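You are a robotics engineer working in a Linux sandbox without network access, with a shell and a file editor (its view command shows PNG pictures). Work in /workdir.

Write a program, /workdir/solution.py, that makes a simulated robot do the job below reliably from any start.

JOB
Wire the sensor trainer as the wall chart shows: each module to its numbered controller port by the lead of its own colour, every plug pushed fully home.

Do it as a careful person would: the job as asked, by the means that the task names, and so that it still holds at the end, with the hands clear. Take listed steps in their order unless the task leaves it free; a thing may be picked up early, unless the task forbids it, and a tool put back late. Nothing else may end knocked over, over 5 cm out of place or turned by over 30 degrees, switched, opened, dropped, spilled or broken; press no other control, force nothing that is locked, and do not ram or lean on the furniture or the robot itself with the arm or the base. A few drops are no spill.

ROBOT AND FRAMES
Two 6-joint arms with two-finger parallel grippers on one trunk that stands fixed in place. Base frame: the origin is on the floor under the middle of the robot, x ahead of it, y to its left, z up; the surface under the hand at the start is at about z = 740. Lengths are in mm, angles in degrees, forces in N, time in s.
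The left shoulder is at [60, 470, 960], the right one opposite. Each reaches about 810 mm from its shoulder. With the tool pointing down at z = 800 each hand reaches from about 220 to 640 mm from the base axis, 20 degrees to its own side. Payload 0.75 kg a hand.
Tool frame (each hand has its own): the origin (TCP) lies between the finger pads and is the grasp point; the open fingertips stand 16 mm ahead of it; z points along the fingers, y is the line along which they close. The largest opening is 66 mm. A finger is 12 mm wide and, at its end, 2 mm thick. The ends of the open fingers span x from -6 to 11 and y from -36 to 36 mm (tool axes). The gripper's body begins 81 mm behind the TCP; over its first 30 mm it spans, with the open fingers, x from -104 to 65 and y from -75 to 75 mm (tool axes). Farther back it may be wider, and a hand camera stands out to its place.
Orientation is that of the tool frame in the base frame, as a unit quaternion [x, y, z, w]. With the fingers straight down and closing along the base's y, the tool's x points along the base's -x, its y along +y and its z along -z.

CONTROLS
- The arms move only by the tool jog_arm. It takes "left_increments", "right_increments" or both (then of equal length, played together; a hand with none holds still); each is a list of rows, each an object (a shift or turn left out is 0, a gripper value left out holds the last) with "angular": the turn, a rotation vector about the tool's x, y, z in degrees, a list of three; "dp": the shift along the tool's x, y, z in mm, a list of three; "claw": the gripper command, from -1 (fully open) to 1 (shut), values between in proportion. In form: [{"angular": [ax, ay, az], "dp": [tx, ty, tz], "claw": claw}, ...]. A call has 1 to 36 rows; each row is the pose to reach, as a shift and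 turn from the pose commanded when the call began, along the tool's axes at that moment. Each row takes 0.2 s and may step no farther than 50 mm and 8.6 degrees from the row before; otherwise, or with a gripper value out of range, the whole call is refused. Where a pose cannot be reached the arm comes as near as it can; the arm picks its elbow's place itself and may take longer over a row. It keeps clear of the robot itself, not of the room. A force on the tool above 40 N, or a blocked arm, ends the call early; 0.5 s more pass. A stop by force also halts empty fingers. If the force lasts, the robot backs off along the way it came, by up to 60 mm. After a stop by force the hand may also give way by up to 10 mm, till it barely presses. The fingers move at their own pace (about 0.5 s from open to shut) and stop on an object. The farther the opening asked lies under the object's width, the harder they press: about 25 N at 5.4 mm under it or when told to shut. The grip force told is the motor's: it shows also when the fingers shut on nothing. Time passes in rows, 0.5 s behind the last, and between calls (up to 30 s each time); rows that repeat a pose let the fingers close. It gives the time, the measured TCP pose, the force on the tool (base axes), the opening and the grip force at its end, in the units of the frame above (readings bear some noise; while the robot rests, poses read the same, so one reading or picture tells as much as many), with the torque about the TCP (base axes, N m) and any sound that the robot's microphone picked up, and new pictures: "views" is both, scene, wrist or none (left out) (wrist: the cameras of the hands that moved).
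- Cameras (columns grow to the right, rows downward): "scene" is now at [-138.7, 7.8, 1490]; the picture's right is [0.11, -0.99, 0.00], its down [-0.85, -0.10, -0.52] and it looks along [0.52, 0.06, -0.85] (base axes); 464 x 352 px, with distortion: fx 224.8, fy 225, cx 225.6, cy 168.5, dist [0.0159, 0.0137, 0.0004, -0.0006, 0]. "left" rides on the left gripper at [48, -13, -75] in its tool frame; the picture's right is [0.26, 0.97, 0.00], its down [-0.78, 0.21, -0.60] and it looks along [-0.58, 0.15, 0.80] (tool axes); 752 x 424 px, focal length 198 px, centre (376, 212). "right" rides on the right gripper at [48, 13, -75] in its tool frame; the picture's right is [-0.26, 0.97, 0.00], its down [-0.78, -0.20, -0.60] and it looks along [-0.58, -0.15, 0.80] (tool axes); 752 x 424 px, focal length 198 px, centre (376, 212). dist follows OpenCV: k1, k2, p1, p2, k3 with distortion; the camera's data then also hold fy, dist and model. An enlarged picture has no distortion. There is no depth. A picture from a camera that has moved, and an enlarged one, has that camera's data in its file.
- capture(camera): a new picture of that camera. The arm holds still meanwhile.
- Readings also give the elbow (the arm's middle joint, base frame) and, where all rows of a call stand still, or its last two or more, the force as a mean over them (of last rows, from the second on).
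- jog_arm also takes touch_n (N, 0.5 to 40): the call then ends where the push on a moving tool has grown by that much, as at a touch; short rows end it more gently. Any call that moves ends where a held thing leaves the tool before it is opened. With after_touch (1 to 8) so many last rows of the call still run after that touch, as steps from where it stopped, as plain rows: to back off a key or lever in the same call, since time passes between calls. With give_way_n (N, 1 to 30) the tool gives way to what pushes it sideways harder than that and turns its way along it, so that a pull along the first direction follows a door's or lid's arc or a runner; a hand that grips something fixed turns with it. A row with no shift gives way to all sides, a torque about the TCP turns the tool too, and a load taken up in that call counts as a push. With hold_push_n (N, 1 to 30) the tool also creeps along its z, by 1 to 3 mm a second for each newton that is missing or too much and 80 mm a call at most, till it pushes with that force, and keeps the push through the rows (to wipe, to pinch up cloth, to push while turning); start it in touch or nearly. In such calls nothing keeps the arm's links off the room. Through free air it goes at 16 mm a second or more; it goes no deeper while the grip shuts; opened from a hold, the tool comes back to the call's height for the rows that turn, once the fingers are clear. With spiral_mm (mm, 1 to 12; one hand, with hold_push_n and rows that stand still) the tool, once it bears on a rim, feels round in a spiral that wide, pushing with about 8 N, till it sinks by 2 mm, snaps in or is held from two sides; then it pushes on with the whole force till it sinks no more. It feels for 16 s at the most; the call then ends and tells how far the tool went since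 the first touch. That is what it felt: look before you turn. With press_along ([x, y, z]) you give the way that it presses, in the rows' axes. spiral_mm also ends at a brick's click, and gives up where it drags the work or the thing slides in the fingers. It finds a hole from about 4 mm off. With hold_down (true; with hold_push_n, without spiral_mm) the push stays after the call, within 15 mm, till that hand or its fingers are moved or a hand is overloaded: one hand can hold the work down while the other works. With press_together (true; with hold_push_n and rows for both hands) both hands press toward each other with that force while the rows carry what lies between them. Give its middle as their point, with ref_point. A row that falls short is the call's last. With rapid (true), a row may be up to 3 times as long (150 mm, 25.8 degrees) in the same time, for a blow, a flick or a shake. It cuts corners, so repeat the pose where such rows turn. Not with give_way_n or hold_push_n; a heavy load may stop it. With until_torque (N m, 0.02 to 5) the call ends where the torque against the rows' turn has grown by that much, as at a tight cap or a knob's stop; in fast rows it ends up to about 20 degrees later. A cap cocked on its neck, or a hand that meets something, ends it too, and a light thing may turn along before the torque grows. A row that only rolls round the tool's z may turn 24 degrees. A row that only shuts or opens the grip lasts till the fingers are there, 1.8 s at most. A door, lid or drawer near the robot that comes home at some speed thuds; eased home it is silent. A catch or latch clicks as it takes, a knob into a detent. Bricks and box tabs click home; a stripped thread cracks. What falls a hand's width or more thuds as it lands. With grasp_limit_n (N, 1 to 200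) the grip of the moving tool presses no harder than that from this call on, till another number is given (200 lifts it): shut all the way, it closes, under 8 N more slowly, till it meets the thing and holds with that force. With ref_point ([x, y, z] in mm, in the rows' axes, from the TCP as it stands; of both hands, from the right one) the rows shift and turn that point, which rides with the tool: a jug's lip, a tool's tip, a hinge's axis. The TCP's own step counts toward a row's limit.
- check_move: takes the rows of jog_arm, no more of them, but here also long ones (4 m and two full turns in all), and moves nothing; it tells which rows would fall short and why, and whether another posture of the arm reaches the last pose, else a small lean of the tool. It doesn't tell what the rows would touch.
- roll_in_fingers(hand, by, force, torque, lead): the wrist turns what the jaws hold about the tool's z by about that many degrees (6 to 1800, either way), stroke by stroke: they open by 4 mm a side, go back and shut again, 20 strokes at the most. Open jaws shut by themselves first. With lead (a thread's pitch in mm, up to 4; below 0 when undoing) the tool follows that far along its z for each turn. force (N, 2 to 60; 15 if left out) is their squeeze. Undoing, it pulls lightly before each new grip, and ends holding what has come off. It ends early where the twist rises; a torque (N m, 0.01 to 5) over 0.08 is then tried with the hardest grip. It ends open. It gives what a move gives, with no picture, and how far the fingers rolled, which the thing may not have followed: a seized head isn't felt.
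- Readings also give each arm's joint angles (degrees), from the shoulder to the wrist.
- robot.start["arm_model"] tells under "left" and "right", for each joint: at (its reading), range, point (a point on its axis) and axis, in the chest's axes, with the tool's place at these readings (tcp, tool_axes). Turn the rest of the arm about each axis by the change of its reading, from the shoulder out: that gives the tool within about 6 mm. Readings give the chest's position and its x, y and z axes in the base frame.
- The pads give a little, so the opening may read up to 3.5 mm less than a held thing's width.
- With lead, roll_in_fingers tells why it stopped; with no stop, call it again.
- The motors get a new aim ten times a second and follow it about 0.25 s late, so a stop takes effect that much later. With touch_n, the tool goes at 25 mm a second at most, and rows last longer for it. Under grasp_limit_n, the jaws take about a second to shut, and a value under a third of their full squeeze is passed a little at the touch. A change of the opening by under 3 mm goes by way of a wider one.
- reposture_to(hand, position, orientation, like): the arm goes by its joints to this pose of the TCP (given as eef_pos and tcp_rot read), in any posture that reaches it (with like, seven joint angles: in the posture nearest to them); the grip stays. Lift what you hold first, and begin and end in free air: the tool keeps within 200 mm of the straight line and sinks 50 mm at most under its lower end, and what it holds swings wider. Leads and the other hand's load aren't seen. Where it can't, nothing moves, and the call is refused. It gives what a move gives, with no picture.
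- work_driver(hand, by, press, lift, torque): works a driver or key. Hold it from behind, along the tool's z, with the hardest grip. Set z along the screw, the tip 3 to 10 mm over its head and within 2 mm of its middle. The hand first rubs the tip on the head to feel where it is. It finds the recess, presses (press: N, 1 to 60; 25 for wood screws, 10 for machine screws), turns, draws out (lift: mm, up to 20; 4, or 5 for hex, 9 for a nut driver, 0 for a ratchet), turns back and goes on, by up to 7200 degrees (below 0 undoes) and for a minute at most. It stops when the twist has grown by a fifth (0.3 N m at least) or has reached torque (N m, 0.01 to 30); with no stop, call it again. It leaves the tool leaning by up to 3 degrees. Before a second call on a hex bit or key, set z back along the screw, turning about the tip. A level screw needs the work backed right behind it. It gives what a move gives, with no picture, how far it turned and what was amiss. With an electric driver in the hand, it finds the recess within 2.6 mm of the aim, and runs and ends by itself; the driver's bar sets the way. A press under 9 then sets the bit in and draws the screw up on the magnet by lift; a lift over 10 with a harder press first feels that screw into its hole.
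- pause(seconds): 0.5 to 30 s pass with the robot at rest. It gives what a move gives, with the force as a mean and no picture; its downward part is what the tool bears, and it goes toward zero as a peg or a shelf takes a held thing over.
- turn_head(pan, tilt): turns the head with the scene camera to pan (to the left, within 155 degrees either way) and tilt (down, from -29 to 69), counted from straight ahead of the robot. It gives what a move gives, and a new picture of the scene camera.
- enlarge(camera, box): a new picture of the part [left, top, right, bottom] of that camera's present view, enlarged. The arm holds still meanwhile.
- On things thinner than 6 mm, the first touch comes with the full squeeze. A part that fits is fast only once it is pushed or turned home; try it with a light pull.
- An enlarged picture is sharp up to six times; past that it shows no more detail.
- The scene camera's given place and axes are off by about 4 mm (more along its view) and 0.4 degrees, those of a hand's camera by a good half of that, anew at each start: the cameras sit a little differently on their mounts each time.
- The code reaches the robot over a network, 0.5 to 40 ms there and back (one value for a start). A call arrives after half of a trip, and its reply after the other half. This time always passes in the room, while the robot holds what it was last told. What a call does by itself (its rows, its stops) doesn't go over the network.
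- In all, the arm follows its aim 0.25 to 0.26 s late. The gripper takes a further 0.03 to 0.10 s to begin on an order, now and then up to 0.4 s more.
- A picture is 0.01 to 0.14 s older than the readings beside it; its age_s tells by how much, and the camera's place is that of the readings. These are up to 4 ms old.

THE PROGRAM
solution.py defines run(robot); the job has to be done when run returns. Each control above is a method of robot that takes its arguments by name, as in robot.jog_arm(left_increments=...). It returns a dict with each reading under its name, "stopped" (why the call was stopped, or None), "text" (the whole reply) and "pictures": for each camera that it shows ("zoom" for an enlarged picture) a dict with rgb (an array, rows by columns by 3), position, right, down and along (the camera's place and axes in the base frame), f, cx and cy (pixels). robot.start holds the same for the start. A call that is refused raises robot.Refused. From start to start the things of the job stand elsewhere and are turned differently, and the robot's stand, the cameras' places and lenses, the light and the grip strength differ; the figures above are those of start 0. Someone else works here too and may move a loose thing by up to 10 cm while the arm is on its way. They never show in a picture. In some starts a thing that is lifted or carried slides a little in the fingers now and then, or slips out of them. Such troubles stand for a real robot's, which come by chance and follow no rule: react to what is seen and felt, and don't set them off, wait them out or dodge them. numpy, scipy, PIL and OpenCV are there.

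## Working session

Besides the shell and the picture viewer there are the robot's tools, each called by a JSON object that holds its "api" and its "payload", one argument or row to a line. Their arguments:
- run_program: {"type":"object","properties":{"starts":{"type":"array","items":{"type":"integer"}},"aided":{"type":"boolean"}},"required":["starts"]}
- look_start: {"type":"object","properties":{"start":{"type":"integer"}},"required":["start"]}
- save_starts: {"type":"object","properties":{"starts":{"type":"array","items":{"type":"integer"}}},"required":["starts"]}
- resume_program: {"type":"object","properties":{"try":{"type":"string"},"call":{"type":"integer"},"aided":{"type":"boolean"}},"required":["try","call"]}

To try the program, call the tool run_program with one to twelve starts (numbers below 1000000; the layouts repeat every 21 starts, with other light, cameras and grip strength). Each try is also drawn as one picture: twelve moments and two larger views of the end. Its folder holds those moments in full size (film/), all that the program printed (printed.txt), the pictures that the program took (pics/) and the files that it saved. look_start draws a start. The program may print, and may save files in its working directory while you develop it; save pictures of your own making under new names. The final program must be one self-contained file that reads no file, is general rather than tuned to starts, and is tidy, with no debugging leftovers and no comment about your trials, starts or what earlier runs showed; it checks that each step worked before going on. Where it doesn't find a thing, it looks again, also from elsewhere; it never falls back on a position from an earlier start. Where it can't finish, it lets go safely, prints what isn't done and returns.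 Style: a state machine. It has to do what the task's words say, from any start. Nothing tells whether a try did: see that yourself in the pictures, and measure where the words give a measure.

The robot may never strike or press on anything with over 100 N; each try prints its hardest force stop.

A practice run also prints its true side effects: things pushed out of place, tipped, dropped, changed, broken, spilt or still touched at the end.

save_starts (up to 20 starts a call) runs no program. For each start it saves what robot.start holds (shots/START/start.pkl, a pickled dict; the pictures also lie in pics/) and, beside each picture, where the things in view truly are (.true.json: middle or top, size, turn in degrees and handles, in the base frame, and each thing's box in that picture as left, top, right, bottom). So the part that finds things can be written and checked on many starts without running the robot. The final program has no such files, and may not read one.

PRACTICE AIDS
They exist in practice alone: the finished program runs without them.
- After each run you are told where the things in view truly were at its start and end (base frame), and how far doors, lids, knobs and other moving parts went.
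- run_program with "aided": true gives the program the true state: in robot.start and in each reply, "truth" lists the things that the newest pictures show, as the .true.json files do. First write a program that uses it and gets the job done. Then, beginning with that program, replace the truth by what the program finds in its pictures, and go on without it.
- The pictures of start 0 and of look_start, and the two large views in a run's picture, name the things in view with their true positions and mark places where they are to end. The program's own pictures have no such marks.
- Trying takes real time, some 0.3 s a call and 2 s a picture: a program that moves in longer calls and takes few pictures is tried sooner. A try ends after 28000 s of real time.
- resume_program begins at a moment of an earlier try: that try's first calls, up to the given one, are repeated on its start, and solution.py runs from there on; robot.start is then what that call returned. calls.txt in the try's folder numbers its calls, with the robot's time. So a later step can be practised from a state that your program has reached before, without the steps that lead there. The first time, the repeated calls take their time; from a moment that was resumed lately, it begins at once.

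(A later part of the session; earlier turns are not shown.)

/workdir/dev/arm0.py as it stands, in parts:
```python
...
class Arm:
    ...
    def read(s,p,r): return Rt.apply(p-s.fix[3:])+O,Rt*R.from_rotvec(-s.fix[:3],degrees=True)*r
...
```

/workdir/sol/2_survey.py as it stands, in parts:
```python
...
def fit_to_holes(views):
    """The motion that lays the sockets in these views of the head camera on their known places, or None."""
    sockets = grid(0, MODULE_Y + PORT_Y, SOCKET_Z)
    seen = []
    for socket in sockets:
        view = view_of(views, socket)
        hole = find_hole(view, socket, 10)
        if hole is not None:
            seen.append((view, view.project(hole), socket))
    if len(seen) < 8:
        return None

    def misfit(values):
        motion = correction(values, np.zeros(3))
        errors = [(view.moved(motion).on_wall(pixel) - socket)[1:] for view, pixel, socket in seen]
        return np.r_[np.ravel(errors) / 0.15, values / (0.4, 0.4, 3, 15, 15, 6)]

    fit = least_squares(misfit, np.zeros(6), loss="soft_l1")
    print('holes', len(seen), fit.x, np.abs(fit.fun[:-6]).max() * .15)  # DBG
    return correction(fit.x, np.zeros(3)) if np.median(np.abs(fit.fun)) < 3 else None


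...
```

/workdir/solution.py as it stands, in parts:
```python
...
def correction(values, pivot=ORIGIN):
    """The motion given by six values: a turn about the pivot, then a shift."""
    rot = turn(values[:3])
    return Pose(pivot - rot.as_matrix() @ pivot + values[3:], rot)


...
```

```bash
cd /workdir; cat sol/3_plugs.py sol/4_wall.py
```

```text
# ---------------------------------------------------------------- plugs

def lying(x, y, yaw):
    return Pose(np.array([x, y, PLUG_RADIUS]), turn(yaw * UP))


def yaw_of(pose):
    return np.degrees(np.arctan2(pose.axis[1], pose.axis[0]))


def find_plugs(view, xs, ys):
    """The plugs that lie on the mat within these ranges, as (colour, pose), the clearest first."""
    xs, ys = np.arange(xs[0] - 45, xs[1] + 45), np.arange(ys[0] - 45, ys[1] + 45)
    maps = colour_maps(view.sample(grid(xs, ys, PLUG_RADIUS)))
    stencil = ((grid(np.arange(-12, 13, 3), (-4.5, -3, 0, 3, 4.5), 0), 1.0),
               (grid(np.arange(-12, 13, 3), (-12, -10, 10, 12), 0), -1.0),
               (grid(np.arange(21, 34, 3), (-3, -1, 1, 3), 0), -0.4),
               (grid(np.arange(-36, -15, 3), (-1, 1), 0), 0.3))
    points = np.concatenate([part.reshape(-1, 3) for part, _ in stencil])
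    weights = np.concatenate([np.full(part.size // 3, 3 * weight / part.size) for part, weight in stencil])
    yaws, shifts = np.arange(-180, 180, 6), grid(np.arange(-9, 10, 1.5), np.arange(-9, 10, 1.5), 0).reshape(-1, 3)
    turned = np.array([turn(yaw * UP).apply(points) for yaw in yaws])
    trials = (turned[:, None] + shifts[:, None]).reshape(-1, len(points), 3)[..., :2]
    found = []
    for colour, share in maps.items():
        share = blur(share, 0.8)
        for at in peaks(blur(share[44:-44, 44:-44], 3.5), 15, 0.62, 8):
            score = pick(share, (trials + at + 44)[..., ::-1]) @ weights
            good = np.maximum(score - score.max() + 0.04, 0).reshape(len(yaws), -1)
            place = at + 44 + (xs[0], ys[0]) + good.sum(0) @ shifts[:, :2] / good.sum()
            yaw = np.angle(good.sum(1) @ np.exp(1j * np.radians(yaws)), deg=True)
            found.append((score.max(), colour, lying(*place, yaw)))
    plugs = []
    for score, colour, pose in sorted(found, key=lambda entry: -entry[0]):
        if score > 0.75 and all(np.linalg.norm(pose.pos - other.pos) > 20 or colour != name for name, other in plugs):
            plugs.append((colour, pose))
            SCORES.append(round(float(score), 2))  # DBG
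    return plugs


SCORES = []  # DBG
def plug_outline(view, pose):
    """Points, in the plug's own frame, on the outline that it shows, and their outward normals in the picture."""
    angles = np.radians(np.arange(0, 360, 30))
    hulls = {}
    for name, profile in PLUG_PARTS.items():
        corners = np.array([(x, r * np.cos(a), r * np.sin(a)) for x, r in profile for a in angles])
        pixels = view.project(pose.apply(corners)).astype(np.float32)
        order = cv2.convexHull(pixels, returnPoints=False)[:, 0]
        hulls[name] = corners[order], pixels[order]
    per_mm = view.scale(pose.pos)
    points, normals = [], []
    for name in ("body", "boot"):
        corners, pixels = hulls[name]
        sides = np.roll(pixels, -1, 0) - pixels
        lengths = np.linalg.norm(sides, axis=1) + 1e-9
        run = np.r_[0, np.cumsum(lengths)]
        for along in np.arange(0, run[-1], 0.8 * per_mm):
            k = min(np.searchsorted(run, along, "right"), len(sides)) - 1
            share = (along - run[k]) / lengths[k]
            pixel = pixels[k] + share * sides[k]
            if all(cv2.pointPolygonTest(hull, (float(pixel[0]), float(pixel[1])), True) < -0.4 * per_mm
                   for other, (_, hull) in hulls.items() if other != name):
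                normal = sides[k, ::-1] * (1, -1) / lengths[k]
                normals.append(normal * np.sign((pixel - pixels.mean(0)) @ normal))
                points.append(corners[k] + share * (corners[(k + 1) % len(sides)] - corners[k]))
    return np.array(points), np.array(normals)


TINTS = {"red": (1, -0.6, -0.4), "yellow": (0.4, 0.6, -1), "blue": (-0.8, -0.2, 1),
         "green": (-0.6, 1, -0.4), "orange": (1, -0.1, -0.9), "white": (0.5, 0.3, 0)}


def fit_plug(view, colour, guess, spread):
    """Lays a plug's outline on the picture, near the guess.

    The spread tells how far it may be off: in pitch and yaw, then along, sideways and upward.
    Returns the pose and the share of the outline that meets an edge.
    """
    image = blur(view.rgb @ np.float32(TINTS[colour]), 1.0)
    per_mm = view.scale(guess.pos)
    grain = max(0.3, 0.5 / per_mm)

    def posed(values):
        return guess * correction(np.r_[0, values[1:]]) * correction(np.r_[values[0], np.zeros(5)])

    def refine(values, reaches):
        for reach in reaches:
            points, normals = plug_outline(view, posed(values))
            edges, slope = falling_edges(image, view.project(posed(values).apply(points)), normals,
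                                         max(reach * per_mm, 2))
            sharp = slope > max(1.0, 0.15 * np.percentile(slope, 75))
            spin = values[0]

            def misses(trial):
                return ((view.project(posed(trial).apply(points)) - edges) * normals).sum(1)[sharp] / per_mm

            values = least_squares(
                lambda trial: np.r_[misses(trial) / max(0.12 * reach, grain / 4), (trial[0] - spin) / 2, trial[1:] / spread],
                values, loss="cauchy", max_nfev=30).x
        return np.maximum(1 - (misses(values) / grain) ** 2, 0).sum() / len(sharp), values

    _, rough = refine(np.zeros(6), (4, 3, 1.5))
    share, values = max((refine(np.r_[spin, rough[1:]], (1, 0.6)) for spin in (0, 10, 20)), key=lambda entry: entry[0])
    return posed(np.r_[0, values[1:]]), share


# ---------------------------------------------------------------- finding a camera's place

class Wall:
    """The lettering and the sockets of the socket wall, kept as landmarks."""
    PER_MM = 2

    def __init__(self, views):
        fields = [(y + side, 45.5, 10, 8) for y in MODULE_Y for side in (-17, 0, 17)]
        fields += [(y, SOCKET_Z, 7, 7) for y in MODULE_Y]
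        fields += [(y, z, 10, 8) for y in PORT_Y for z in (SOCKET_Z, 45)]
        self.marks = []
        for y, z, width, height in fields:
            middle = np.array([0, y, z], float)
            self.marks.append((middle, width, height, self.patch(view_of(views, middle), middle, width, height)))

    def patch(self, view, middle, width, height):
        ys, zs = (np.arange(-half, half + 0.01, 1 / self.PER_MM) for half in (width, height))
        return blur(view.sample(middle + grid(0, ys, zs)), 0.6 * self.PER_MM)

    def sightings(self, view, reach, count):
        """The marks that look as if they were within reach of their places, and their pixels."""
        marks, pixels = [], []
        for middle, width, height, pattern in self.marks:
            if not 0.6 < view.scale(middle) < 5 or abs(middle[1] - view.pos[1]) > 2 * np.hypot(*view.pos[::2]):
                continue
            around = self.patch(view, middle, width + reach, height + reach)
            score = cv2.matchTemplate(around, pattern, cv2.TM_CCOEFF_NORMED)
            for at in peaks(score, 4 * self.PER_MM, 0.62 if count > 1 else 0.75, count):
                pixel = view.project(middle + np.r_[0, at / self.PER_MM - reach])
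                if (pixel > 8).all() and (pixel < np.array(view.rgb.shape[1::-1]) - 8).all():
                    marks.append(middle)
                    pixels.append(pixel)
        return np.reshape(marks, (-1, 3)), np.reshape(pixels, (-1, 2))

    def locate(self, view, pivot, spread):
        """The correction that the view's place needs, with the marks that agree on it and their pixels; or None."""
        def misses(values, marks, pixels):
            return (view.moved(correction(values, pivot)).on_wall(pixels) - marks)[:, 1:]

        def solve(values, marks, pixels, noise):
            return least_squares(lambda trial: np.r_[misses(trial, marks, pixels).ravel() / noise, trial / spread],
                                 values, loss="soft_l1").x

        values = np.zeros(6)
        marks, pixels = self.sightings(view, int(3 * spread[4] + 4), 3)
        errors = misses(values, marks, pixels)
        slopes = np.stack([misses(0.01 * step, marks, pixels) - errors for step in np.diag(spread)], -1) / 0.01
        agreed = largest_agreement(marks, errors, slopes)
        marks, pixels = marks[agreed], pixels[agreed]
        for noise, reach in ((1.0, 5), (0.4, 3), (0.25, 0)):
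            if len(marks) < 3:
                return None
            values = solve(values, marks, pixels, noise)
            if reach:
                marks, pixels = self.sightings(view.moved(correction(values, pivot)), reach, 1)
        close = np.linalg.norm(misses(values, marks, pixels), axis=1) < 1
        print('   locate', len(agreed), len(close), close.sum(), values)  # DBG
        return (values, marks[close], pixels[close]) if close.sum() >= 4 else None


def largest_agreement(marks, errors, slopes):
    """Of sightings with these errors, which change by these slopes, the most that one correction explains."""
    best = (0, [])
    for pair in itertools.combinations(range(len(marks)), 2):
        chosen = list(pair)
        if abs(marks[pair[0], 1] - marks[pair[1], 1]) < 15:
            continue
        for tolerance in (4, 2.5):
            system = slopes[chosen].reshape(-1, 6)
            values = -np.linalg.solve(system.T @ system + np.eye(6), system.T @ errors[chosen].ravel())
            left = np.linalg.norm(errors + slopes @ values, axis=1)
            chosen = np.flatnonzero(left < tolerance)
        merit = (8 - left[chosen] ** 2).sum() - values @ values
        if merit > best[0]:
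            best = (merit, chosen)
    return best[1]


# The outline of the left hand's open fingers as its camera sees them, in the tool frame.
FINGER_EDGES = np.array([
    [(9.2, 35.9, 14), (13.2, 44.9, -6)], [(6, 32.9, 16), (-1, 33.1, 16)], [(-1.5, 33, 13), (-6.7, 33, -12)],
    [(9, -35.9, 14), (12.9, -44.9, -6)], [(6, -31.9, 16), (-1, -32.1, 16)], [(-4, -33, 13), (-6.1, -33, -12)]])


def fit_mount(view, mirror):
    """How far a hand's camera truly sits from its given place, from its open fingers; and how sure that is."""
    ends = FINGER_EDGES * (1, mirror, 1)
    points = np.concatenate([np.linspace(*edge, 12) for edge in ends])
    along = np.repeat(view.project(ends[:, 1]) - view.project(ends[:, 0]), 12, 0)
    normals = along[:, ::-1] * (1, -1) / np.linalg.norm(along, axis=1)[:, None]
    inside = view.project(np.outer(np.sign(points[:, 1]), (0, 36, 0)) + (4, 0, 2))
    normals *= np.sign(((view.project(points) - inside) * normals).sum(1))[:, None]
    bright = np.log(blur(view.rgb.max(2), 0.8) + 10)
    shifts = grid(np.arange(-9, 9.1, 0.75), np.arange(-9, 9.1, 0.75), np.arange(-14, 15, 2)).reshape(-1, 3) @ view.axes
    pixels = view.project(points - shifts[:, None])
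    contrast = np.minimum(pick(bright, pixels + 2 * normals) - pick(bright, pixels - 2 * normals), 0.5)
    shift = shifts[contrast.sum(1).argmax()]
    for reach in (4, 2):
        edges, slope = falling_edges(-blur(view.rgb.max(2), 0.6), view.project(points - shift), normals, reach)
        fit = least_squares(lambda trial: ((view.project(points - trial) - edges) * normals).sum(1) * (slope > 3),
                            shift, loss="cauchy", f_scale=0.3)
        shift = fit.x
    return shift, np.mean((slope > 3) & (np.abs(fit.fun) < 0.7))
```

```bash
cd /workdir; cat sol/5_arm.py
```

```text
# ---------------------------------------------------------------- the arms

JOINTS = [0, 1, 3, 4, 5, 6]
SHOULDER, ELBOW, WRIST = 1, 2, 4
STIFFNESS = np.array([1.1, 3.0, 4.2, 0.6, 1.5, 0.25])  # N m per degree
WIDEST = 66.0

# How far the readings may be off for good: in the joints, in the arm's place, in the tool's turn and place;
# and how far besides, in turn and place, at any one moment.
ERROR_SPREAD = np.repeat((1.5, 3.0, 8.0, 0.4, 2.0), 3)
SLOP = np.repeat((0.1, 0.3), 3)


def tool_rotation(tilt):
    """Fingers down, their tips swung ahead by the tilt."""
    return turn((180 - tilt) * LEFTWARD)


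def line(start, end, step, turn_step):
    """Poses along a straight line, without the first, no farther apart than the steps."""
    shift, spin = end.pos - start.pos, turn_between(start.rot, end.rot)
    count = int(max(1, np.ceil(np.linalg.norm(shift) / step), np.ceil(np.linalg.norm(spin) / turn_step)))
    return [Pose(start.pos + share * shift, turn(share * spin) * start.rot) for share in np.arange(1, count + 1) / count]


class Chain:
    """An arm's joints: the tool's pose in the base frame for given angles, and the reverse."""

    def __init__(self, model, chest):
        self.rest = np.array(model["at"])[JOINTS]
        self.limits = np.array(model["range"])[JOINTS]
        self.points = chest.apply(np.array(model["point"])[JOINTS])
        axes = chest.rot.apply(np.array(model["axis"])[JOINTS])
        self.axes = axes / np.linalg.norm(axes, axis=1)[:, None]
        self.tool = chest * Pose(np.array(model["tcp"]), Rotation.from_matrix(np.transpose(model["tool_axes"])))

    def forward(self, angles):
        """The tool's pose, and its shift and turn per degree of each joint."""
        rot, shift, axes, points = np.eye(3), np.zeros(3), [], []
        for axis, point, angle in zip(self.axes, self.points, np.radians(angles - self.rest)):
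            axes.append(rot @ axis)
            points.append(rot @ point + shift)
            joint = cv2.Rodrigues(axis * angle)[0]
            shift, rot = shift + rot @ (point - joint @ point), rot @ joint
        tool = Pose(shift, Rotation.from_matrix(rot)) * self.tool
        return tool, np.c_[np.radians(np.cross(axes, tool.pos - points)), axes].T

    def solve(self, pose, angles):
        for _ in range(30):
            tool, rates = self.forward(angles)
            error = np.r_[pose.pos - tool.pos, turn_between(tool.rot, pose.rot)]
            if np.abs(error).max() < 1e-3:
                break
            step = np.linalg.solve(rates.T @ rates + 1e-4 * np.eye(6), rates.T @ error)
            angles = angles + step * min(1, 15 / np.abs(step).max())
        return angles


class Stopped(Exception):
    """The robot ended a move early: at too great a force, or because the plug left the fingers."""


class Arm:
    """One arm with its camera. It takes and gives true poses in the trainer's frame.

    The errors of its readings are learnt from its pictures of the socket wall. Its soft joints stop
    short of their commands by their sag and half their friction, which the commands allow for.
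    """

    def __init__(self, robot, side):
        start = robot.start
        self.robot, self.side, self.mirror = robot, side, 1 if side == "left" else -1
        chest = Pose(np.array(start["chest position"]), Rotation.from_matrix(np.transpose(start["chest axes"])))
        self.chain = Chain(start["arm_model"][side], chest)
        self.note(start)
        self.camera = View.of(start["pictures"][side]).moved(self.reading.inv())
        self.mount = np.zeros(3)
        self.frame = correction(np.zeros(6))
        self.errors, self.weights = np.zeros(15), np.diag(1 / ERROR_SPREAD)
        self.sightings = 0
        self.sag, self.ways = np.zeros(6), np.zeros(6)
        self.command, self.parked, self.heard = self.reading, False, ""

    # ---- poses and joint angles

    def note(self, reply):
        self.reading = Pose(np.array(reply[self.side + "_eef_pos"]), Rotation.from_quat(reply[self.side + "_tcp_rot"]))
        self.angles = self.chain.solve(self.reading, np.array(reply[self.side + "_joint angles"])[JOINTS])
        self.gap, self.squeeze = reply[self.side + "_finger_gap"], reply[self.side + "_finger_force"]
        self.force = np.array(reply[self.side + '_contact_force'])  # DBG

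    def pose_at(self, angles, errors):
        return self.frame.inv() * self.chain.forward(angles + errors[:6])[0].shifted(errors[6:9]) * correction(errors[9:])

    @property
    def pose(self):
        return self.pose_at(self.angles, self.errors)

    @property
    def holding(self):
        return self.gap > 2 and self.squeeze > 5

    def angles_for(self, pose, near):
        tool = (self.frame * pose * correction(self.errors[9:]).inv()).shifted(-self.errors[6:9])
        return self.chain.solve(tool, near + self.errors[:6]) - self.errors[:6]

    def strain(self, pose):
        """How awkward a pose is, with the arm stretched or the wrist nearly straight; infinite if out of reach."""
        angles = self.angles_for(pose, self.chain.rest)
        room = np.minimum(angles - self.chain.limits[:, 0], self.chain.limits[:, 1] - angles)
        if room.min() < 3 or np.linalg.norm(self.pose_at(angles, self.errors).pos - pose.pos) > 0.1:
            return np.inf
        excess = ((14 - room[SHOULDER]) / 3, (45 - angles[ELBOW]) / 8, (20 - angles[WRIST]) / 4)
        return (np.maximum(excess, 0) ** 2).sum()

    def lag(self, angles, ways):
        """By how much the commands must lead joints that arrive at these angles, turning these ways."""
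        reach = np.linalg.norm((self.chain.forward(angles)[0].pos - self.chain.points[SHOULDER])[:2])
        friction = np.array([0.25, 0.0031 * reach, 0.9, 0.25, 0.3, 0.15])
        return np.array([0, 0.55 - 0.0034 * reach, -0.4, 0, 0, 0]) + self.sag + ways * friction / 2

    # ---- moving

    def finish(self, reply, command):
        """Takes in the reply to a move that was to end at this command."""
        self.note(reply)
        self.command, self.parked = command, False
        self.heard += str(reply.get("heard") or "")
        if reply.get('heard') or reply['stopped'] or 'short' in reply['text']: print('   heard', reply.get('heard'), 'stopped', reply['stopped'], self.gap, self.squeeze, reply['text'][:300] if not reply['stopped'] and 'short' in reply['text'] else '')  # DBG
        if reply["stopped"]:
            self.command = self.chain.forward(self.angles + self.lag(self.angles, 0))[0]
            raise Stopped(reply["stopped"])

    def send(self, poses, gap=None):
        """Plays commanded poses of the base frame."""
        for first in range(0, len(poses), 36):
            rows = []
            for pose in poses[first:first + 36]:
                step = self.command.inv() * pose
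                rows.append({"dp": step.pos.tolist(), "angular": step.rot.as_rotvec(degrees=True).tolist()})
                if gap is not None:
                    rows[-1]["claw"] = 1 - 2 * gap / WIDEST
            self.finish(self.robot.jog_arm(**{self.side + "_increments": rows}), pose)

    def drive(self, commands, gap=None, step=48):
        """Plays commanded joint angles, with rows put in between where a step would be too long."""
        poses = []
        for angles in commands:
            pose = self.chain.forward(np.clip(angles, *(self.chain.limits + (0.5, -0.5)).T))[0]
            poses += line(poses[-1] if poses else self.command, pose, step, 8)
        self.send(poses, gap)

    def route(self, stops, step):
        """The commands for straight lines through these poses, and the angles at their end."""
        commands, angles = [], self.angles
        for start, end in zip((self.pose, *stops), stops):
            for pose in line(start, end, step, 6):
                before, angles = angles, self.angles_for(pose, angles)
                self.ways = np.where(np.abs(angles - before) > 0.08, np.sign(angles - before), self.ways)
                commands.append(angles + self.lag(angles, self.ways))
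        return commands, angles

    def move(self, *stops, step=35, gap=None):
        self.drive(self.route(stops, step)[0], gap)
        self.report('move', stops[-1])  # DBG

    def settle(self, *stops, heading, free=True):
        """Moves to the last pose exactly: over the heading's length, each joint turns one way only."""
        commands, before = self.route((*stops[:-1], stops[-1].shifted(-heading)), 35)
        goal = self.angles_for(stops[-1], before)
        self.ways = np.sign(goal - before)
        commands.append(before + self.lag(before, -self.ways))
        count = max(3, int(np.linalg.norm(heading) / 7))
        final = np.linspace(before, goal, count + 1)[1:] + self.lag(goal, self.ways)
        self.drive([*commands, *final, final[-1]])
        if free:
            self.sag = np.clip(self.sag + 0.3 * (goal - self.angles), -0.6, 0.6)
        self.report('settle', stops[-1], goal - self.angles)  # DBG

    def press(self, pose, force=ORIGIN, point=ORIGIN):
        """Goes a short way on, and commands as far beyond the pose as makes a point of the tool push so there."""
        angles = self.angles_for(pose, self.angles)
        tool, rates = self.chain.forward(angles)
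        force = self.frame.rot.apply(force)
        torques = rates.T @ np.r_[np.degrees(force), np.cross(tool.rot.apply(point), force)] / 1000
        self.drive([angles + self.lag(angles, self.ways) + torques / STIFFNESS] * 2, step=5)
        if force.any(): self.report('press', pose)  # DBG

    def relax(self):
        """Commands the pose that the arm has, so that it pushes no more."""
        self.drive([self.angles + self.lag(self.angles, 0)] * 2)

    def grip(self, gap):
        self.relax()
        self.send([self.command] * 3, gap)

    def park(self):
        """Up and out to the side, where the arm hides nothing from the head camera."""
        if not self.parked:
            home = Pose(np.array([300.0, 470 * self.mirror, 1060]), tool_rotation(0))
            try:
                self.finish(self.robot.reposture_to(hand=self.side, position=home.pos.tolist(),
                                                    orientation=home.rot.as_quat().tolist()), home)
            except self.robot.Refused:
                self.move(self.frame.inv() * home)
            self.parked = True

    # ---- looking

    def look(self, points=None):
        """The hand camera's picture, placed in the tool's frame; with points, the part around them enlarged."""
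        mount = Pose(self.mount, Rotation.identity())
        if points is None:
            picture = self.robot.capture(camera=self.side)["pictures"][self.side]
        else:
            box = self.camera.moved(self.pose * mount).box(points)
            picture = self.robot.enlarge(camera=self.side, box=box)["pictures"]["zoom"]
        view = View.of(picture)
        rot = Rotation.from_matrix(view.axes.T @ self.camera.axes)
        self.reading = Pose(view.pos - rot.apply(self.camera.pos), rot)
        self.angles = self.chain.solve(self.reading, self.angles)
        return view.moved(mount * self.reading.inv())

    def forget(self):
        """Doubts the errors learnt so far as much as at first."""
        self.weights, self.sightings = np.diag(1 / ERROR_SPREAD), 0

    def learn(self, wall):
        """Improves the errors by a picture of the socket wall, if enough of it is in view."""
        view = self.look()
        doubt = (3.5, 2.0, 1.2, 0.6)[min(self.sightings, 3)] * np.array([1, 1, 1, 2.8, 2.8, 2.8])
        located = wall.locate(view.moved(self.pose), self.pose.pos, doubt)
        if located is None:
            return
        _, marks, pixels = located

        def misfit(trial, weights):
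            slop, errors = trial[:6], trial[6:]
            misses = view.moved(self.pose_at(self.angles, errors) * correction(slop)).on_wall(pixels) - marks
            return np.r_[misses[:, 1:].ravel() / 0.2, slop / SLOP, weights @ (errors - self.errors)]

        # Where the picture doesn't agree with the errors learnt elsewhere, these are let drift.
        covariance = np.linalg.inv(self.weights.T @ self.weights)
        for drift in (0, 0.07, 0.2):
            weights = np.linalg.inv(np.linalg.cholesky(covariance + np.diag(drift * ERROR_SPREAD) ** 2))
            fit = least_squares(misfit, np.r_[np.zeros(6), self.errors], args=(weights,), max_nfev=8)
            if fit.cost < 15 + len(marks) / 2:
                break
        before = self.pose  # DBG
        self.errors, self.weights = fit.x[6:], np.linalg.qr(fit.jac, mode="r")[6:, 6:]
        self.sightings += 1
        print('   learn', self.side, 'cost %.0f' % fit.cost, len(marks), drift, 'slop', fit.x[:6], 'jump', self.pose.pos - before.pos, self.errors)  # DBG

    def report(self, what, goal, *more):  # DBG
        print('  ', self.robot.n, what, self.side, self.pose.pos, 'err', self.pose.pos - goal.pos, turn_between(goal.rot, self.pose.rot), 'F', self.force, 'gap', self.gap, *more)  # DBG
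```

```bash
cd /workdir; cat sol/6_machine.py
```

```text
# ---------------------------------------------------------------- the job

# Of the tool: the fingers' corner that comes nearest to the mat, and its bulk.
HEEL = np.array([8.8, 0, 16])
BULK = np.r_[grid((-104, 65), (-75, 75), -81).reshape(-1, 3), grid((-5, 9), (-13, 13), 16).reshape(-1, 3)]

# Of a plug: its tip, what an enlargement shows around it, and the room that it and the fingers need on the mat.
TIP = PLUG_TIP * INWARD
AROUND_PLUG = grid((-34, 44), (-13, 13), (-8, 8))
FOOTPRINT = grid(np.arange(-30, 31, 3), np.arange(-18, 19, 3), 0)

OPEN_GAP = 18.0
BEST_TILT, TILTS, ROLLS = 22, (4, 11, 18, 22, 27), (0, -10, -20, -30)
MOST_STRAIN = 25
STANDOFF, CARRY_Z = 13.0, 60.0
AIM_HEIGHTS = (0, 0, 0.8, -0.8, 0)
PUSHES = (12, 15, 18)
SLACK = 0.7
MOST_TRIES, MOST_PUSHES, MOST_MISHAPS = 8, 3, 30


@dataclass
class Socket:
    colour: str
    name: str
    y: float
    wired: bool = False
    half_in: Pose = None
    tries: int = 0
    pushes: int = 0

    @property
    def hole(self):
        return np.array([0, self.y, SOCKET_Z])


@dataclass
class Task:
    """One plug on its way to one socket."""
    socket: Socket
    plug: Pose
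    arm: Arm
    tilt: float
    held: Pose = None
    roll: float = 0.0
    hole: np.ndarray = None
    misses: int = 0

    @property
    def tip(self):
        return (self.arm.pose * self.held).apply(TIP)

    @property
    def snapped(self):
        return self.socket.wired or "snap" in self.arm.heard

    def tool_at(self, depth):
        """The tool's pose that has the held plug's tip this deep in the hole."""
        return entering(self.hole, depth, self.roll) * self.held.inv()


def entering(hole, depth, roll=0.0):
    """The pose of a plug whose tip is this deep in a hole."""
    return Pose(hole + depth * INWARD - TIP, turn(roll * INWARD))


def in_socket(plug):
    return plug.apply(TIP)[0] > 2 and plug.pos[2] > SOCKET_Z - 5


def grasp_of(tilt):
    """The tool's pose in the frame of a plug that it takes, with the fingers touching the mat."""
    rot = tool_rotation(tilt)
    return Pose(np.array([-6.5, 0, 1.5 - PLUG_RADIUS]) - rot.apply(HEEL), rot)


def effort(arm, tool):
    """The arm's strain at a pose of its tool; infinite where the hand would meet the room's wall or the modules."""
    x, _, z = tool.apply(BULK).T
    return arm.strain(tool) if x.max() < WALL_X - 11 and ((x < -1.5) | (z > TOP_Z + 30)).all() else np.inf


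def seating(arm, socket, grasp):
    """The least effort with which an arm that has this grasp on a plug can seat it, and the roll for that."""
    return min((effort(arm, entering(socket.hole, PIN_LENGTH, roll) * grasp) + (roll / 12) ** 2, roll)
               for roll in arm.mirror * np.array(ROLLS))


def hindrance(socket, plug, plugs):
    """How much this plug's lead would be in the way of the waiting plugs, once it hangs from this socket."""
    lead = socket.y + 0.1 * (plug.pos[1] - socket.y)
    total = 0.5 * max(socket.tries - 1, 0)
    for colour, other in plugs:
        if other is not plug:
            crossed = (other.pos[1] - socket.y) * (other.pos[1] - plug.pos[1]) < 0
            total += np.exp(-((other.pos[1] - lead) / 22) ** 2) + crossed * (5 if colour == socket.colour else 0.3)
    return total


class State(Enum):
    (STUDY, CALIBRATE, SURVEY, CHOOSE, APPROACH, GRASP, CARRY, AIM, ENTER, PUSH, BACK_OFF, LAY_DOWN, RELEASE,
     REPORT, DONE) = range(15)


# Where to go on when the robot stops or refuses a step of a state; the other states begin again.
RECOVERY = {State.APPROACH: State.RELEASE, State.GRASP: State.RELEASE, State.CARRY: State.LAY_DOWN,
            State.AIM: State.LAY_DOWN, State.ENTER: State.LAY_DOWN, State.PUSH: State.RELEASE,
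            State.BACK_OFF: State.LAY_DOWN, State.LAY_DOWN: State.RELEASE, State.REPORT: State.DONE}


class Job:
    """The state machine: each state is the method of its name, which returns the next state."""

    def __init__(self, robot):
        self.robot = robot
        self.arms = [Arm(robot, side) for side in ("left", "right")]
        self.head = self.trainer = self.wall = self.views = self.task = None
        self.sockets, self.plugs = [], []

    def run(self):
        state, mishaps = State.STUDY, 0
        while state is not State.DONE:
            print(self.robot.n, state.name, self.robot.clock, *((self.task.socket.colour, self.task.socket.name) if self.task else ()))  # DBG
            try:
                state = getattr(self, state.name.lower())()
            except (Stopped, self.robot.Refused) as mishap:
                print(f"{state.name} was broken off: {mishap}")
                mishaps += 1
                state = RECOVERY.get(state, state if mishaps < MOST_MISHAPS else State.REPORT)

    # ---- looking with the head

    def enlarge(self, frame, points):
        """An enlarged view of these points of a frame, placed in that frame."""
        picture = self.robot.enlarge(camera="scene", box=self.head.box(frame.apply(points)))["pictures"]["zoom"]
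        return View.of(picture).moved(frame.inv())

    def search(self):
        """Turns the head till the trainer is in view; gives its rough frame each time that it is."""
        for pan, tilt in ((5, 45), (-15, 48), (25, 48), (5, 38)):
            self.head = View.of(self.robot.turn_head(pan=pan, tilt=tilt)["pictures"]["scene"])
            frame = find_trainer(self.enlarge(correction(np.zeros(6)), grid((380, 700), (-560, 700), MAT_HEIGHT)))
            if frame is not None:
                yield frame

    def place_trainer(self, frame):
        """Takes the trainer's frame as the head camera sees it; the arms get it level on the table."""
        self.trainer = frame
        for arm in self.arms:
            arm.frame = Pose(np.r_[frame.pos[:2], MAT_HEIGHT], turn(yaw_of(frame) * UP))

    def view_mat(self, frame):
        """Looks at both halves of the mat and follows the trainer's shift. False if it isn't near this frame."""
        views, shifts = [], []
        for side in (1, -1):
            view = self.enlarge(frame, grid((-270, 30), (-25 * side, 385 * side), 0))
            middle = 180 * side * LEFTWARD
            located = self.wall.locate(view, middle, np.array([0.2, 0.2, 2, 6, 6, 0.5]))
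            if located is None:
                return False
            views.append(view.moved(correction(located[0], middle)))
            shifts.append(located[0][3:5])
        yaw = np.degrees((shifts[1][0] - shifts[0][0]) / 360)
        self.place_trainer(frame * correction(np.r_[0, 0, yaw, np.mean(shifts, 0), 0]).inv())
        self.views = views
        return True

    def check_seat(self, socket):
        """Measures how deep the socket's plug sits; notes if it needs another push, or has come out again."""
        view = self.views[socket.y < 0]
        plug, share = fit_plug(view, socket.colour, entering(socket.hole, 10), np.array([0.5, 0.5, 5, 0.2, 0.1]))
        print('  seat', socket.y, socket.wired, '%.1f %.2f' % (plug.apply(TIP)[0], share), end=';')  # DBG
        loose = sum(colour == socket.colour for colour, _ in self.plugs)
        waiting = sum(other.colour == socket.colour and not other.wired for other in self.sockets)
        socket.half_in = None
        if share > 0.45 and in_socket(plug):
            short, pushed_enough = PIN_LENGTH - plug.apply(TIP)[0], socket.pushes >= MOST_PUSHES
            socket.wired = short < 2 if socket.wired else short < SLACK and pushed_enough
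            if not socket.wired or (short >= SLACK and not pushed_enough):
                socket.half_in = plug
        elif share < 0.3 and loose > waiting and find_hole(view, socket.hole, 1.5) is not None:
            socket.wired = False

    # ---- looking with a hand

    def see_plug(self, spread):
        """Measures the plug that is to be taken. False if it isn't where it was."""
        task, arm = self.task, self.task.arm
        view = arm.look(task.plug.apply(AROUND_PLUG)).moved(arm.pose)
        plug, share = fit_plug(view, task.socket.colour, task.plug, np.array(spread))
        print('   plug %.2f' % share, plug.pos, plug.axis, 'moved', plug.pos - task.plug.pos); draw(self.robot.n, view, plug)  # DBG
        task.plug = plug
        return share > 0.4

    def see_hold(self):
        """Measures how the plug lies in the fingers and gives that view; None if it isn't there."""
        task, arm = self.task, self.task.arm
        if not (arm.holding and 8.5 < arm.gap < 13):
            return None
        view = arm.look((arm.pose * task.held).apply(AROUND_PLUG))
        held, share = fit_plug(view, task.socket.colour, task.held, np.array([8, 1, 3, 1, 3]))
        print('   held %.2f' % share, held.pos, 'tilt %.1f' % np.degrees(np.arctan2(held.axis[2], -held.axis[0])), 'yaw %.1f' % np.degrees(held.axis[1]), 'tip', held.apply(TIP)); draw(self.robot.n, view.moved(arm.pose), arm.pose * held)  # DBG
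        if share < 0.35:
            return None
        task.held = held
        return view.moved(arm.pose)

    # ---- states

    def study(self):
        """Measures the hand cameras' mounts, finds the trainer, and reads the chart and the modules."""
        for arm in self.arms:
            arm.park()
            arm.mount = max((fit_mount(view, arm.mirror) for view in (arm.camera, arm.look())), key=lambda fit: fit[1])[0]
            print('mount', arm.mount)  # DBG
        for frame in self.search():
            views = [self.enlarge(frame, grid((-20, 70), (y - 135, y + 135), 40)) for y in (245, 0, -245)]
            motion = fit_to_holes(views)
            if motion is None:
                continue
            self.place_trainer(frame * motion.inv())
            views = [view.moved(motion) for view in views]
            ports = read_chart(self.enlarge(self.trainer, grid(WALL_X, (-300, 300), (60, 390))), views)
            modules = read_modules(views)
            if ports and modules:
                self.wall = Wall(views)
                pickle.dump(([(v.rgb, v.pos, v.axes, v.focal, v.centre) for v in views], self.trainer.pos, self.trainer.rot.as_quat()), open('wall.pkl', 'wb'))  # DBG
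                for colour in COLOURS:
                    self.sockets += [Socket(colour, "its module", modules[colour]),
                                     Socket(colour, f"port {PORT_Y.index(ports[colour]) + 1}", ports[colour])]
                return State.CALIBRATE
        return State.REPORT

    def calibrate(self):
        """Each hand looks at the socket wall from a few places, to learn the errors of its readings."""
        for arm in self.arms:
            arm.forget()
            for height in (115, 140):
                poses = [Pose(np.array([-65, y * arm.mirror, height]), tool_rotation(BEST_TILT)) for y in range(300, -200, -20)]
                poses = [pose for pose in poses if effort(arm, pose) < 4]
                for pose in (poses[len(poses) // 2], poses[-1], poses[0]) if poses else ():
                    if arm.sightings < 3:
                        arm.move(pose, step=45, gap=WIDEST)
                        arm.learn(self.wall)
            arm.park()
        return State.SURVEY if any(arm.sightings for arm in self.arms) else State.REPORT

    def survey(self):
        """With the arms out of sight, finds the loose plugs and checks the seated ones."""
        self.task = None
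        for arm in self.arms:
            arm.park()
        if not self.view_mat(self.trainer):
            return State.CALIBRATE if any(self.view_mat(frame) for frame in self.search()) else State.REPORT
        SCORES.clear()  # DBG
        self.plugs = find_plugs(self.views[0], (-290, -18), (0, 380)) + find_plugs(self.views[1], (-290, -18), (-380, 0))
        print('  plugs', [(c, *np.round(p.pos[:2]).astype(int).tolist(), int(yaw_of(p)), s) for (c, p), s in zip(self.plugs, SCORES)], self.trainer.pos)  # DBG
        for socket in self.sockets:
            if RESUMED and not socket.tries: socket.tries = 1; socket.wired = True; socket.pushes = 1  # DBG
            if socket.tries:
                self.check_seat(socket)
        print()  # DBG
        return State.CHOOSE

    def choose(self):
        """Picks the plug to go next, its socket, the arm and the grasp."""
        pairs = []
        for colour in COLOURS:
            sockets = [s for s in self.sockets if s.colour == colour and not s.wired and not s.half_in]
            plugs = [pose for name, pose in self.plugs if name == colour][:len(sockets)]
            apart = np.reshape([(s.y - plug.pos[1]) ** 2 for s in sockets for plug in plugs], (len(sockets), len(plugs)))
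            pairs += [(sockets[s], plugs[p]) for s, p in zip(*linear_sum_assignment(apart))]
        pairs.sort(key=lambda pair: hindrance(*pair, self.plugs))
        unfinished = [(s, s.half_in) for s in self.sockets if s.half_in and not s.wired]
        slack = [(s, s.half_in) for s in self.sockets if s.half_in and s.wired]
        for socket, plug in unfinished + pairs + slack:
            ways = []
            for arm, tilt in itertools.product(self.arms, TILTS):
                taking = effort(arm, plug * grasp_of(tilt)) + ((tilt - BEST_TILT) / 5) ** 2
                if arm.sightings and taking < 2 * MOST_STRAIN:
                    ways.append((taking + min(seating(arm, socket, grasp_of(tilt))[0], MOST_STRAIN), arm, tilt))
            if ways and socket.tries < MOST_TRIES:
                socket.tries += 1
                self.task = Task(socket, plug, *min(ways, key=lambda way: way[0])[1:])
                self.task.arm.heard = ""
                print('  task', str(socket).split(', half_in')[0] + ', tries=%d)' % socket.tries, plug.pos, self.task.arm.side, self.task.tilt, 'effort %.1f' % min(w[0] for w in ways))  # DBG
                return State.APPROACH
        return State.REPORT

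    def approach(self):
        """Hovers over the plug, and measures the hand's place and the plug's."""
        task, arm = self.task, self.task.arm
        above = (task.plug * grasp_of(task.tilt)).shifted(task.plug.rot.apply((-14, 0, 44)))
        arm.move(above.shifted(60 * UP), above, gap=OPEN_GAP)
        arm.learn(self.wall)
        return State.GRASP if self.see_plug((3, 5, 4, 4, 2)) else State.RELEASE

    def grasp(self):
        """Sets the fingertips down on both sides of the plug's body and shuts them."""
        task, arm = self.task, self.task.arm
        grasp, offset = grasp_of(task.tilt), -3 * UP
        for heading in ((8, 0, -27), (4, 0, -14), (4, 0, -14)):
            goal = (task.plug * grasp).shifted(offset)
            arm.settle(goal, heading=task.plug.rot.apply(heading), free=False)
            if not self.see_plug((2, 3, 3, 3, 2)):
                return State.RELEASE
            off = (task.plug.inv() * arm.pose).apply(HEEL) - grasp.apply(HEEL)
            print('   heel off', off)  # DBG
            deep_enough = -6 < off[2] < 1
            if abs(off[0]) < 2.5 and abs(off[1]) < 2.2 and deep_enough:
                break
            offset = offset + 0.6 * (goal.pos - arm.pose.pos).clip(-3, 3) * (1, 1, not deep_enough)
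        else:
            return State.RELEASE
        arm.grip(0)
        task.held = arm.pose.inv() * task.plug
        task.held.pos[1] = 0
        task.hole = task.socket.hole
        if in_socket(task.plug):
            return State.PUSH if self.see_hold() else State.RELEASE
        return State.CARRY

    def carry(self):
        """Lifts the plug and brings it over the other leads to the front of its socket, if this arm can seat it."""
        task, arm = self.task, self.task.arm
        arm.move(arm.pose.shifted(28 * UP), step=15)
        if not self.see_hold():
            return State.LAY_DOWN
        strain, task.roll = seating(arm, task.socket, task.held.inv())
        print('   seating %.1f' % strain, task.roll)  # DBG
        if strain >= MOST_STRAIN:
            return State.LAY_DOWN
        front = task.tool_at(-STANDOFF - 1)
        lifted = arm.pose.shifted((CARRY_Z - task.tip[2]) * UP)
        if inject(self, lifted, front): lifted = arm.pose  # DBG
        arm.settle(lifted, front.shifted((-14, 0, CARRY_Z - SOCKET_Z)), front, heading=10 * INWARD)
        arm.learn(self.wall)
        return State.AIM

    def aim(self):
        """Measures the pin against the hole in one picture."""
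        task, arm = self.task, self.task.arm
        for depth, reach in ((-STANDOFF, 4), (-STANDOFF - 7, 7), (-STANDOFF + 3, 7)):
            if np.abs(arm.pose.pos - task.tool_at(depth).pos).max() > 3:
                arm.settle(task.tool_at(depth), heading=10 * INWARD)
            view = self.see_hold()
            if view is None or effort(arm, task.tool_at(PIN_LENGTH)) > 2 * MOST_STRAIN:
                return State.LAY_DOWN
            hole = find_hole(view, task.socket.hole, reach)
            print('   hole', None if hole is None else hole - task.socket.hole, 'tip', task.tip - task.socket.hole)  # DBG
            if hole is not None:
                task.hole = hole + AIM_HEIGHTS[task.misses] * UP
                return State.ENTER
        return State.LAY_DOWN

    def enter(self):
        """Leads the tip into the hole along the camera's line of sight, where its distance doesn't matter."""
        task, arm = self.task, self.task.arm
        mouth, tip = task.tool_at(0.4), task.held.apply(TIP)
        ray = mouth.rot.apply(tip - arm.camera.pos - arm.mount)
        ray /= np.linalg.norm(ray)

        def error(along):
            return mouth.apply(tip) + along * ray - task.tip

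        for _ in range(3):
            arm.settle(mouth.shifted(-9 * ray), heading=8 * ray)
            bias = 0.7 * error(-9)
            for along in (-7, -4.5, -2):
                arm.press(mouth.shifted(along * ray + bias))
                bias += 0.6 * error(along)
                print('   creep', along, -error(along), 'across %.2f' % np.linalg.norm(np.cross(error(along), ray)))  # DBG
            if np.linalg.norm(np.cross(error(-2), ray)) < 1.1:
                break
        arm.press(mouth.shifted(1.6 * ray + bias))
        print('   mouth', -error(1.6), 'across %.2f' % np.linalg.norm(np.cross(error(1.6), ray)), arm.force)  # DBG
        arm.press(task.tool_at(2).shifted(bias), 7 * INWARD, tip)
        print('   entered', task.tip - task.hole)  # DBG
        return State.PUSH if task.tip[0] > 2 and arm.holding else State.BACK_OFF

    def push(self):
        """Pushes harder and harder till the plug has snapped in against the wall, or something gives way."""
        task, arm = self.task, self.task.arm
        task.socket.pushes += 1
        seated = arm.pose.shifted((PIN_LENGTH - task.tip[0]) * INWARD)
        for force in PUSHES:
            arm.press(seated, force * INWARD, task.held.apply(TIP))
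            print('   push', force, 'tip', task.tip - task.hole)  # DBG
            if task.tip[0] > PIN_LENGTH + (-1 if task.snapped else 1.5):
                break
        if task.snapped:
            return State.RELEASE
        arm.relax()
        return State.BACK_OFF if self.see_hold() and task.tip[0] < 5 else State.RELEASE

    def back_off(self):
        """Draws the plug away from a socket that it missed."""
        task, arm = self.task, self.task.arm
        task.misses += 1
        arm.move(arm.pose.shifted(-(task.tip[0] + STANDOFF + 1) * INWARD), step=6)
        return State.AIM if task.misses < len(AIM_HEIGHTS) else State.LAY_DOWN

    def lay_down(self):
        """Lays the plug, pointing at the wall, on a free spot from which one of the arms can seat it."""
        task, arm = self.task, self.task.arm
        if arm.holding and not task.snapped:
            clear = arm.pose.shifted(-max(task.tip[0] + STANDOFF, 0) * INWARD)
            spot = self.free_spot() * task.held.inv()
            high = [pose.shifted((CARRY_Z + 12 - pose.pos[2]) * UP) for pose in (clear, spot)]
            arm.settle(clear, *high, spot.shifted(UP), heading=-25 * UP, free=False)
        return State.RELEASE

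    def free_spot(self):
        """Of the places on the mat, the one that is best for laying the held plug down and taking it again."""
        task, grasp = self.task, grasp_of(BEST_TILT)
        seatings = [min(seating(arm, task.socket, grasp)[0], MOST_STRAIN) for arm in self.arms]
        taken = [sum(share for colour, share in colour_maps(view.rgb).items() if colour != task.socket.colour)
                 for view in self.views]

        def cost(plug):
            side = int(plug.pos[1] < 0)
            crowding = pick(taken[side], self.views[side].project(plug.apply(FOOTPRINT))).mean()
            onward = min(effort(arm, plug * grasp) + strain for arm, strain in zip(self.arms, seatings))
            return (150 * crowding + effort(task.arm, plug * task.held.inv()) + onward
                    + np.linalg.norm(plug.pos - task.socket.hole) / 40)

        spots = [lying(x, y, 0) for x in (-75, -100, -125) for y in range(-340, 341, 10) if abs(y - task.socket.y) < 250]
        print('   spot', min(spots, key=cost).pos, '%.1f' % min(map(cost, spots)))  # DBG
        return min(spots, key=cost)

    def release(self):
        """Opens the fingers a little and draws them up and away."""
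        task, arm = self.task, self.task.arm
        task.socket.wired = task.snapped
        if arm.gap < OPEN_GAP - 2:
            arm.grip(OPEN_GAP)
        clear = arm.pose.shifted(arm.pose.rot.apply((0, 0, -35)))
        arm.move(clear, clear.shifted((-40, 0, 70)), step=25)
        return State.SURVEY

    def report(self):
        """Tells what isn't done, and leaves the hands clear."""
        if not self.sockets:
            print("Not done: the trainer or its chart could not be made out, so nothing is wired.")
        for socket in self.sockets:
            if not socket.wired:
                print(f"Not done: the {socket.colour} lead is not home in {socket.name}.")
        for arm in self.arms:
            if arm.holding:
                arm.grip(OPEN_GAP)
            arm.park()
        return State.DONE


def run(robot):
    robot = Tap(robot)  # DBG
    Job(robot).run()
```

```bash
cd /workdir; cp -r sol sol_019b
sed -i 's/^INJECT = .*/INJECT = 0.0/' sol/debug.py
python3 - <<'E'
import re
def sub(f, a, b, n=1):
    s=open(f).read(); assert a in s, (f,a); open(f,'w').write(s.replace(a,b))
sub('sol/2_survey.py','correction(values, np.zeros(3))','correction(values)')
sub('sol/2_survey.py','correction(fit.x, np.zeros(3))','correction(fit.x)')
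sub('sol/3_plugs.py','\n\nSCORES = []  # DBG\ndef plug_outline','\n\nSCORES = []  # DBG\ndef plug_outline')
E
./build.sh final; awk 'length>120{print FILENAME": "FNR": "length}' solution.py; python3 -m pyflakes solution.py 2>&1 | head; python3 -m pycodestyle --max-line-length=120 solution.py 2>&1 | head; cat dev/g6.py; cat dev/g12.py; cat dev/off.py; cat dev/sum.py
```

```text
1179 solution.py
solution.py: 383: 125
solution.py: 518: 121
solution.py: 587: 122
solution.py: 953: 122
solution.py: 976: 128
solution.py: 992: 121
solution.py: 1004: 121
solution.py: 1151: 121
python3.13: No module named pyflakes
python3.13: No module named pycodestyle
exec(open('/workdir/dev/off.py').read())
SO=[('red',320),('red',54),('yellow',245),('yellow',18),('blue',170),('blue',-18),('green',-170),('green',90),('white',-245),('white',-90),('orange',-320),('orange',-54)]
import io,contextlib
for d in sys.argv[1:]:
    vs,tp,tq=pickle.load(open(d+'/wall.pkl','rb'))
    TR=Pose(tp,Rotation.from_quat(tq)); wall=Wall([View(*v) for v in vs])
    num=lambda f:int(f.split('/')[-1].split('_')[0])
    zs=[f[:-5] for f in sorted(glob.glob(d+'/pics/*_zoom.json'),key=num)][-2:]
    V=[]
    for f,s in zip(zs,(1,-1)):
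        v=load(f).moved(TR.inv()); pv=np.array([0,180.*s,0])
        with contextlib.redirect_stdout(io.StringIO()): V.append(v.moved(correction(wall.locate(v,pv,np.array([.2,.2,2,6,6,.5]))[0],pv)))
    for sp in ([2,2,5,.3,.3],[.3,.5,5,.2,.05],[.1,.5,5,.2,.02]):
      for g in (10,13):
        out=[]
        for c,y in SO:
            p,sh=fit_plug(V[y<0],c,entering(np.array([0,y,28.]),g),np.array(sp)); out.append('%5.1f/%.2f'%(p.apply(TIP)[0],sh))
        print(d[-7:],g,' '.join(out),sp)
exec(open('/workdir/dev/off.py').read())
import io,contextlib
def chart_of(d,k=0):
    zs=sorted(f[:-5] for f in glob.glob(d+'/pics/0*_zoom.json'))[5*k:5*k+5]
    frame=find_trainer(load(zs[0]))
    views=[load(z).moved(frame.inv()) for z in zs[1:4]]
    with contextlib.redirect_stdout(io.StringIO()): motion=fit_to_holes(views)
    T=frame*motion.inv()
    return load(zs[4]).moved(T.inv()),[v.moved(motion) for v in views]
if __name__=='__main__':
    ims=[]
    for d in sys.argv[1:]:
        cv,views=chart_of(d)
        rgb = cv.sample(grid(WALL_X, np.arange(350, -350, -0.5), np.arange(420, 60, -0.5))).swapaxes(0, 1)
        bright = np.ascontiguousarray(rgb.max(2))
        dark = ndimage.grey_opening(bright, (1, 50)) < 0.5 * np.median(bright)
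        op=ndimage.binary_opening(dark, np.ones((42, 60)))
        labels, _ = ndimage.label(op)
        print(d,np.median(bright),[(r.start,r.stop-r.start,c.start,c.stop-c.start) for r,c in ndimage.find_objects(labels)])
        ims+=[rgb[::2,::2],(dark*100+op*150)[::2,::2]]
    show(ims,2)
import sys,json,pickle,glob,time
for f in sorted(glob.glob('/workdir/sol/[1-9]*.py')): exec(compile(open(f).read(),f,'exec'))
np.set_printoptions(precision=2,suppress=True,linewidth=170)
def load(f):
    d=json.load(open(f+'.json')); d['rgb']=cv2.imread(f+'.png')[:,:,::-1].copy(); return View.of(d)
def show(ims,cols=1,name='m'):
    ims=[np.clip(i if i.ndim==3 else np.dstack([i]*3),0,255).astype(np.uint8)[:,:,::-1] for i in ims]
    H=max(i.shape[0] for i in ims)+2; W=max(i.shape[1] for i in ims)+2; rows=-(-len(ims)//cols)
    m=np.zeros((rows*H,cols*W,3),np.uint8)
    for k,i in enumerate(ims): m[k//cols*H:k//cols*H+i.shape[0],k%cols*W:k%cols*W+i.shape[1]]=i
    cv2.imwrite(f'/workdir/tmp/{name}.png',m)
import sys,re,glob
for d in sys.argv[1:]:
    L=open(d+'/printed.txt').read().split('\n')
    print('==',d)
    cur=''
    for l in L:
        m=re.match(r'(\d+) ([A-Z_]+) ([\d.]+)',l)
        if m:
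            if m[2] in('LAY_DOWN','BACK_OFF','CALIBRATE','REPORT'): cur+=' **'+m[2]+'@'+m[1]
            if m[2]=='APPROACH': cur+=' @%s t=%s'%(m[1],m[3])
        elif l.startswith('  task'):
            if cur: print(cur)
            m=re.search(r"colour='(\w+)'.*y=(-?\d+), w.*tries=(\d+)\) \[(.*)\] (\w+) (\d+) effort (.*)",l)
            if not m:
                cur='HALF_IN '+l[:70]; continue
            p=m[4].split(); cur='%s %.0f>%s #%s %s%s e%s'%(m[1][:3],float(p[1]),m[2],m[3],m[5][0].upper(),m[6],m[7])
        elif l.startswith('   plug'): cur+=' p'+l.split()[1]
        elif l.startswith('   heel'): cur+=' heel(%s)'%','.join('%.1f'%float(x) for x in l.split('[')[1].strip(']').split())
        elif l.startswith('   held'): cur+=' h%s/%s'%(l.split()[1],re.search(r'tilt (\S+)',l)[1])
        elif l.startswith('   seating'): cur+=' r'+l.split()[2]
        elif l.startswith('   hole'): cur+=' hole(%s)'%('None' if 'None' in l else ','.join('%.1f'%float(x) for x in l.split('[')[1].split(']')[0].split()[1:]))
        elif l.startswith('   creep -2'): cur+=' c'+l.split()[-1]
        elif l.startswith('   mouth'): cur+=' m'+re.search(r'across (\S+)',l)[1]
        elif l.startswith('   entered'): cur+=' IN(%s)'%','.join('%.1f'%float(x) for x in l.split('[')[1].strip(']').split())
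        elif l.startswith('   push'): cur+=' P%s:%.1f'%(l.split()[1],float(l.split('[')[1].split()[0]))
        elif l.startswith('   heard'): cur+=' <'+l[9:].replace('stopped None','').strip()[:80]+'>'
        elif 'INJECT' in l: cur+=' !!DROP'
        elif 'broken off' in l: cur+=' !!'+l[:30]
        elif l.startswith('Not done') or l.startswith('The robot') or 'Traceback' in l: cur+='\n'+l
    print(cur)
    print([l for l in L if l.startswith('  seat')][-1:])
```

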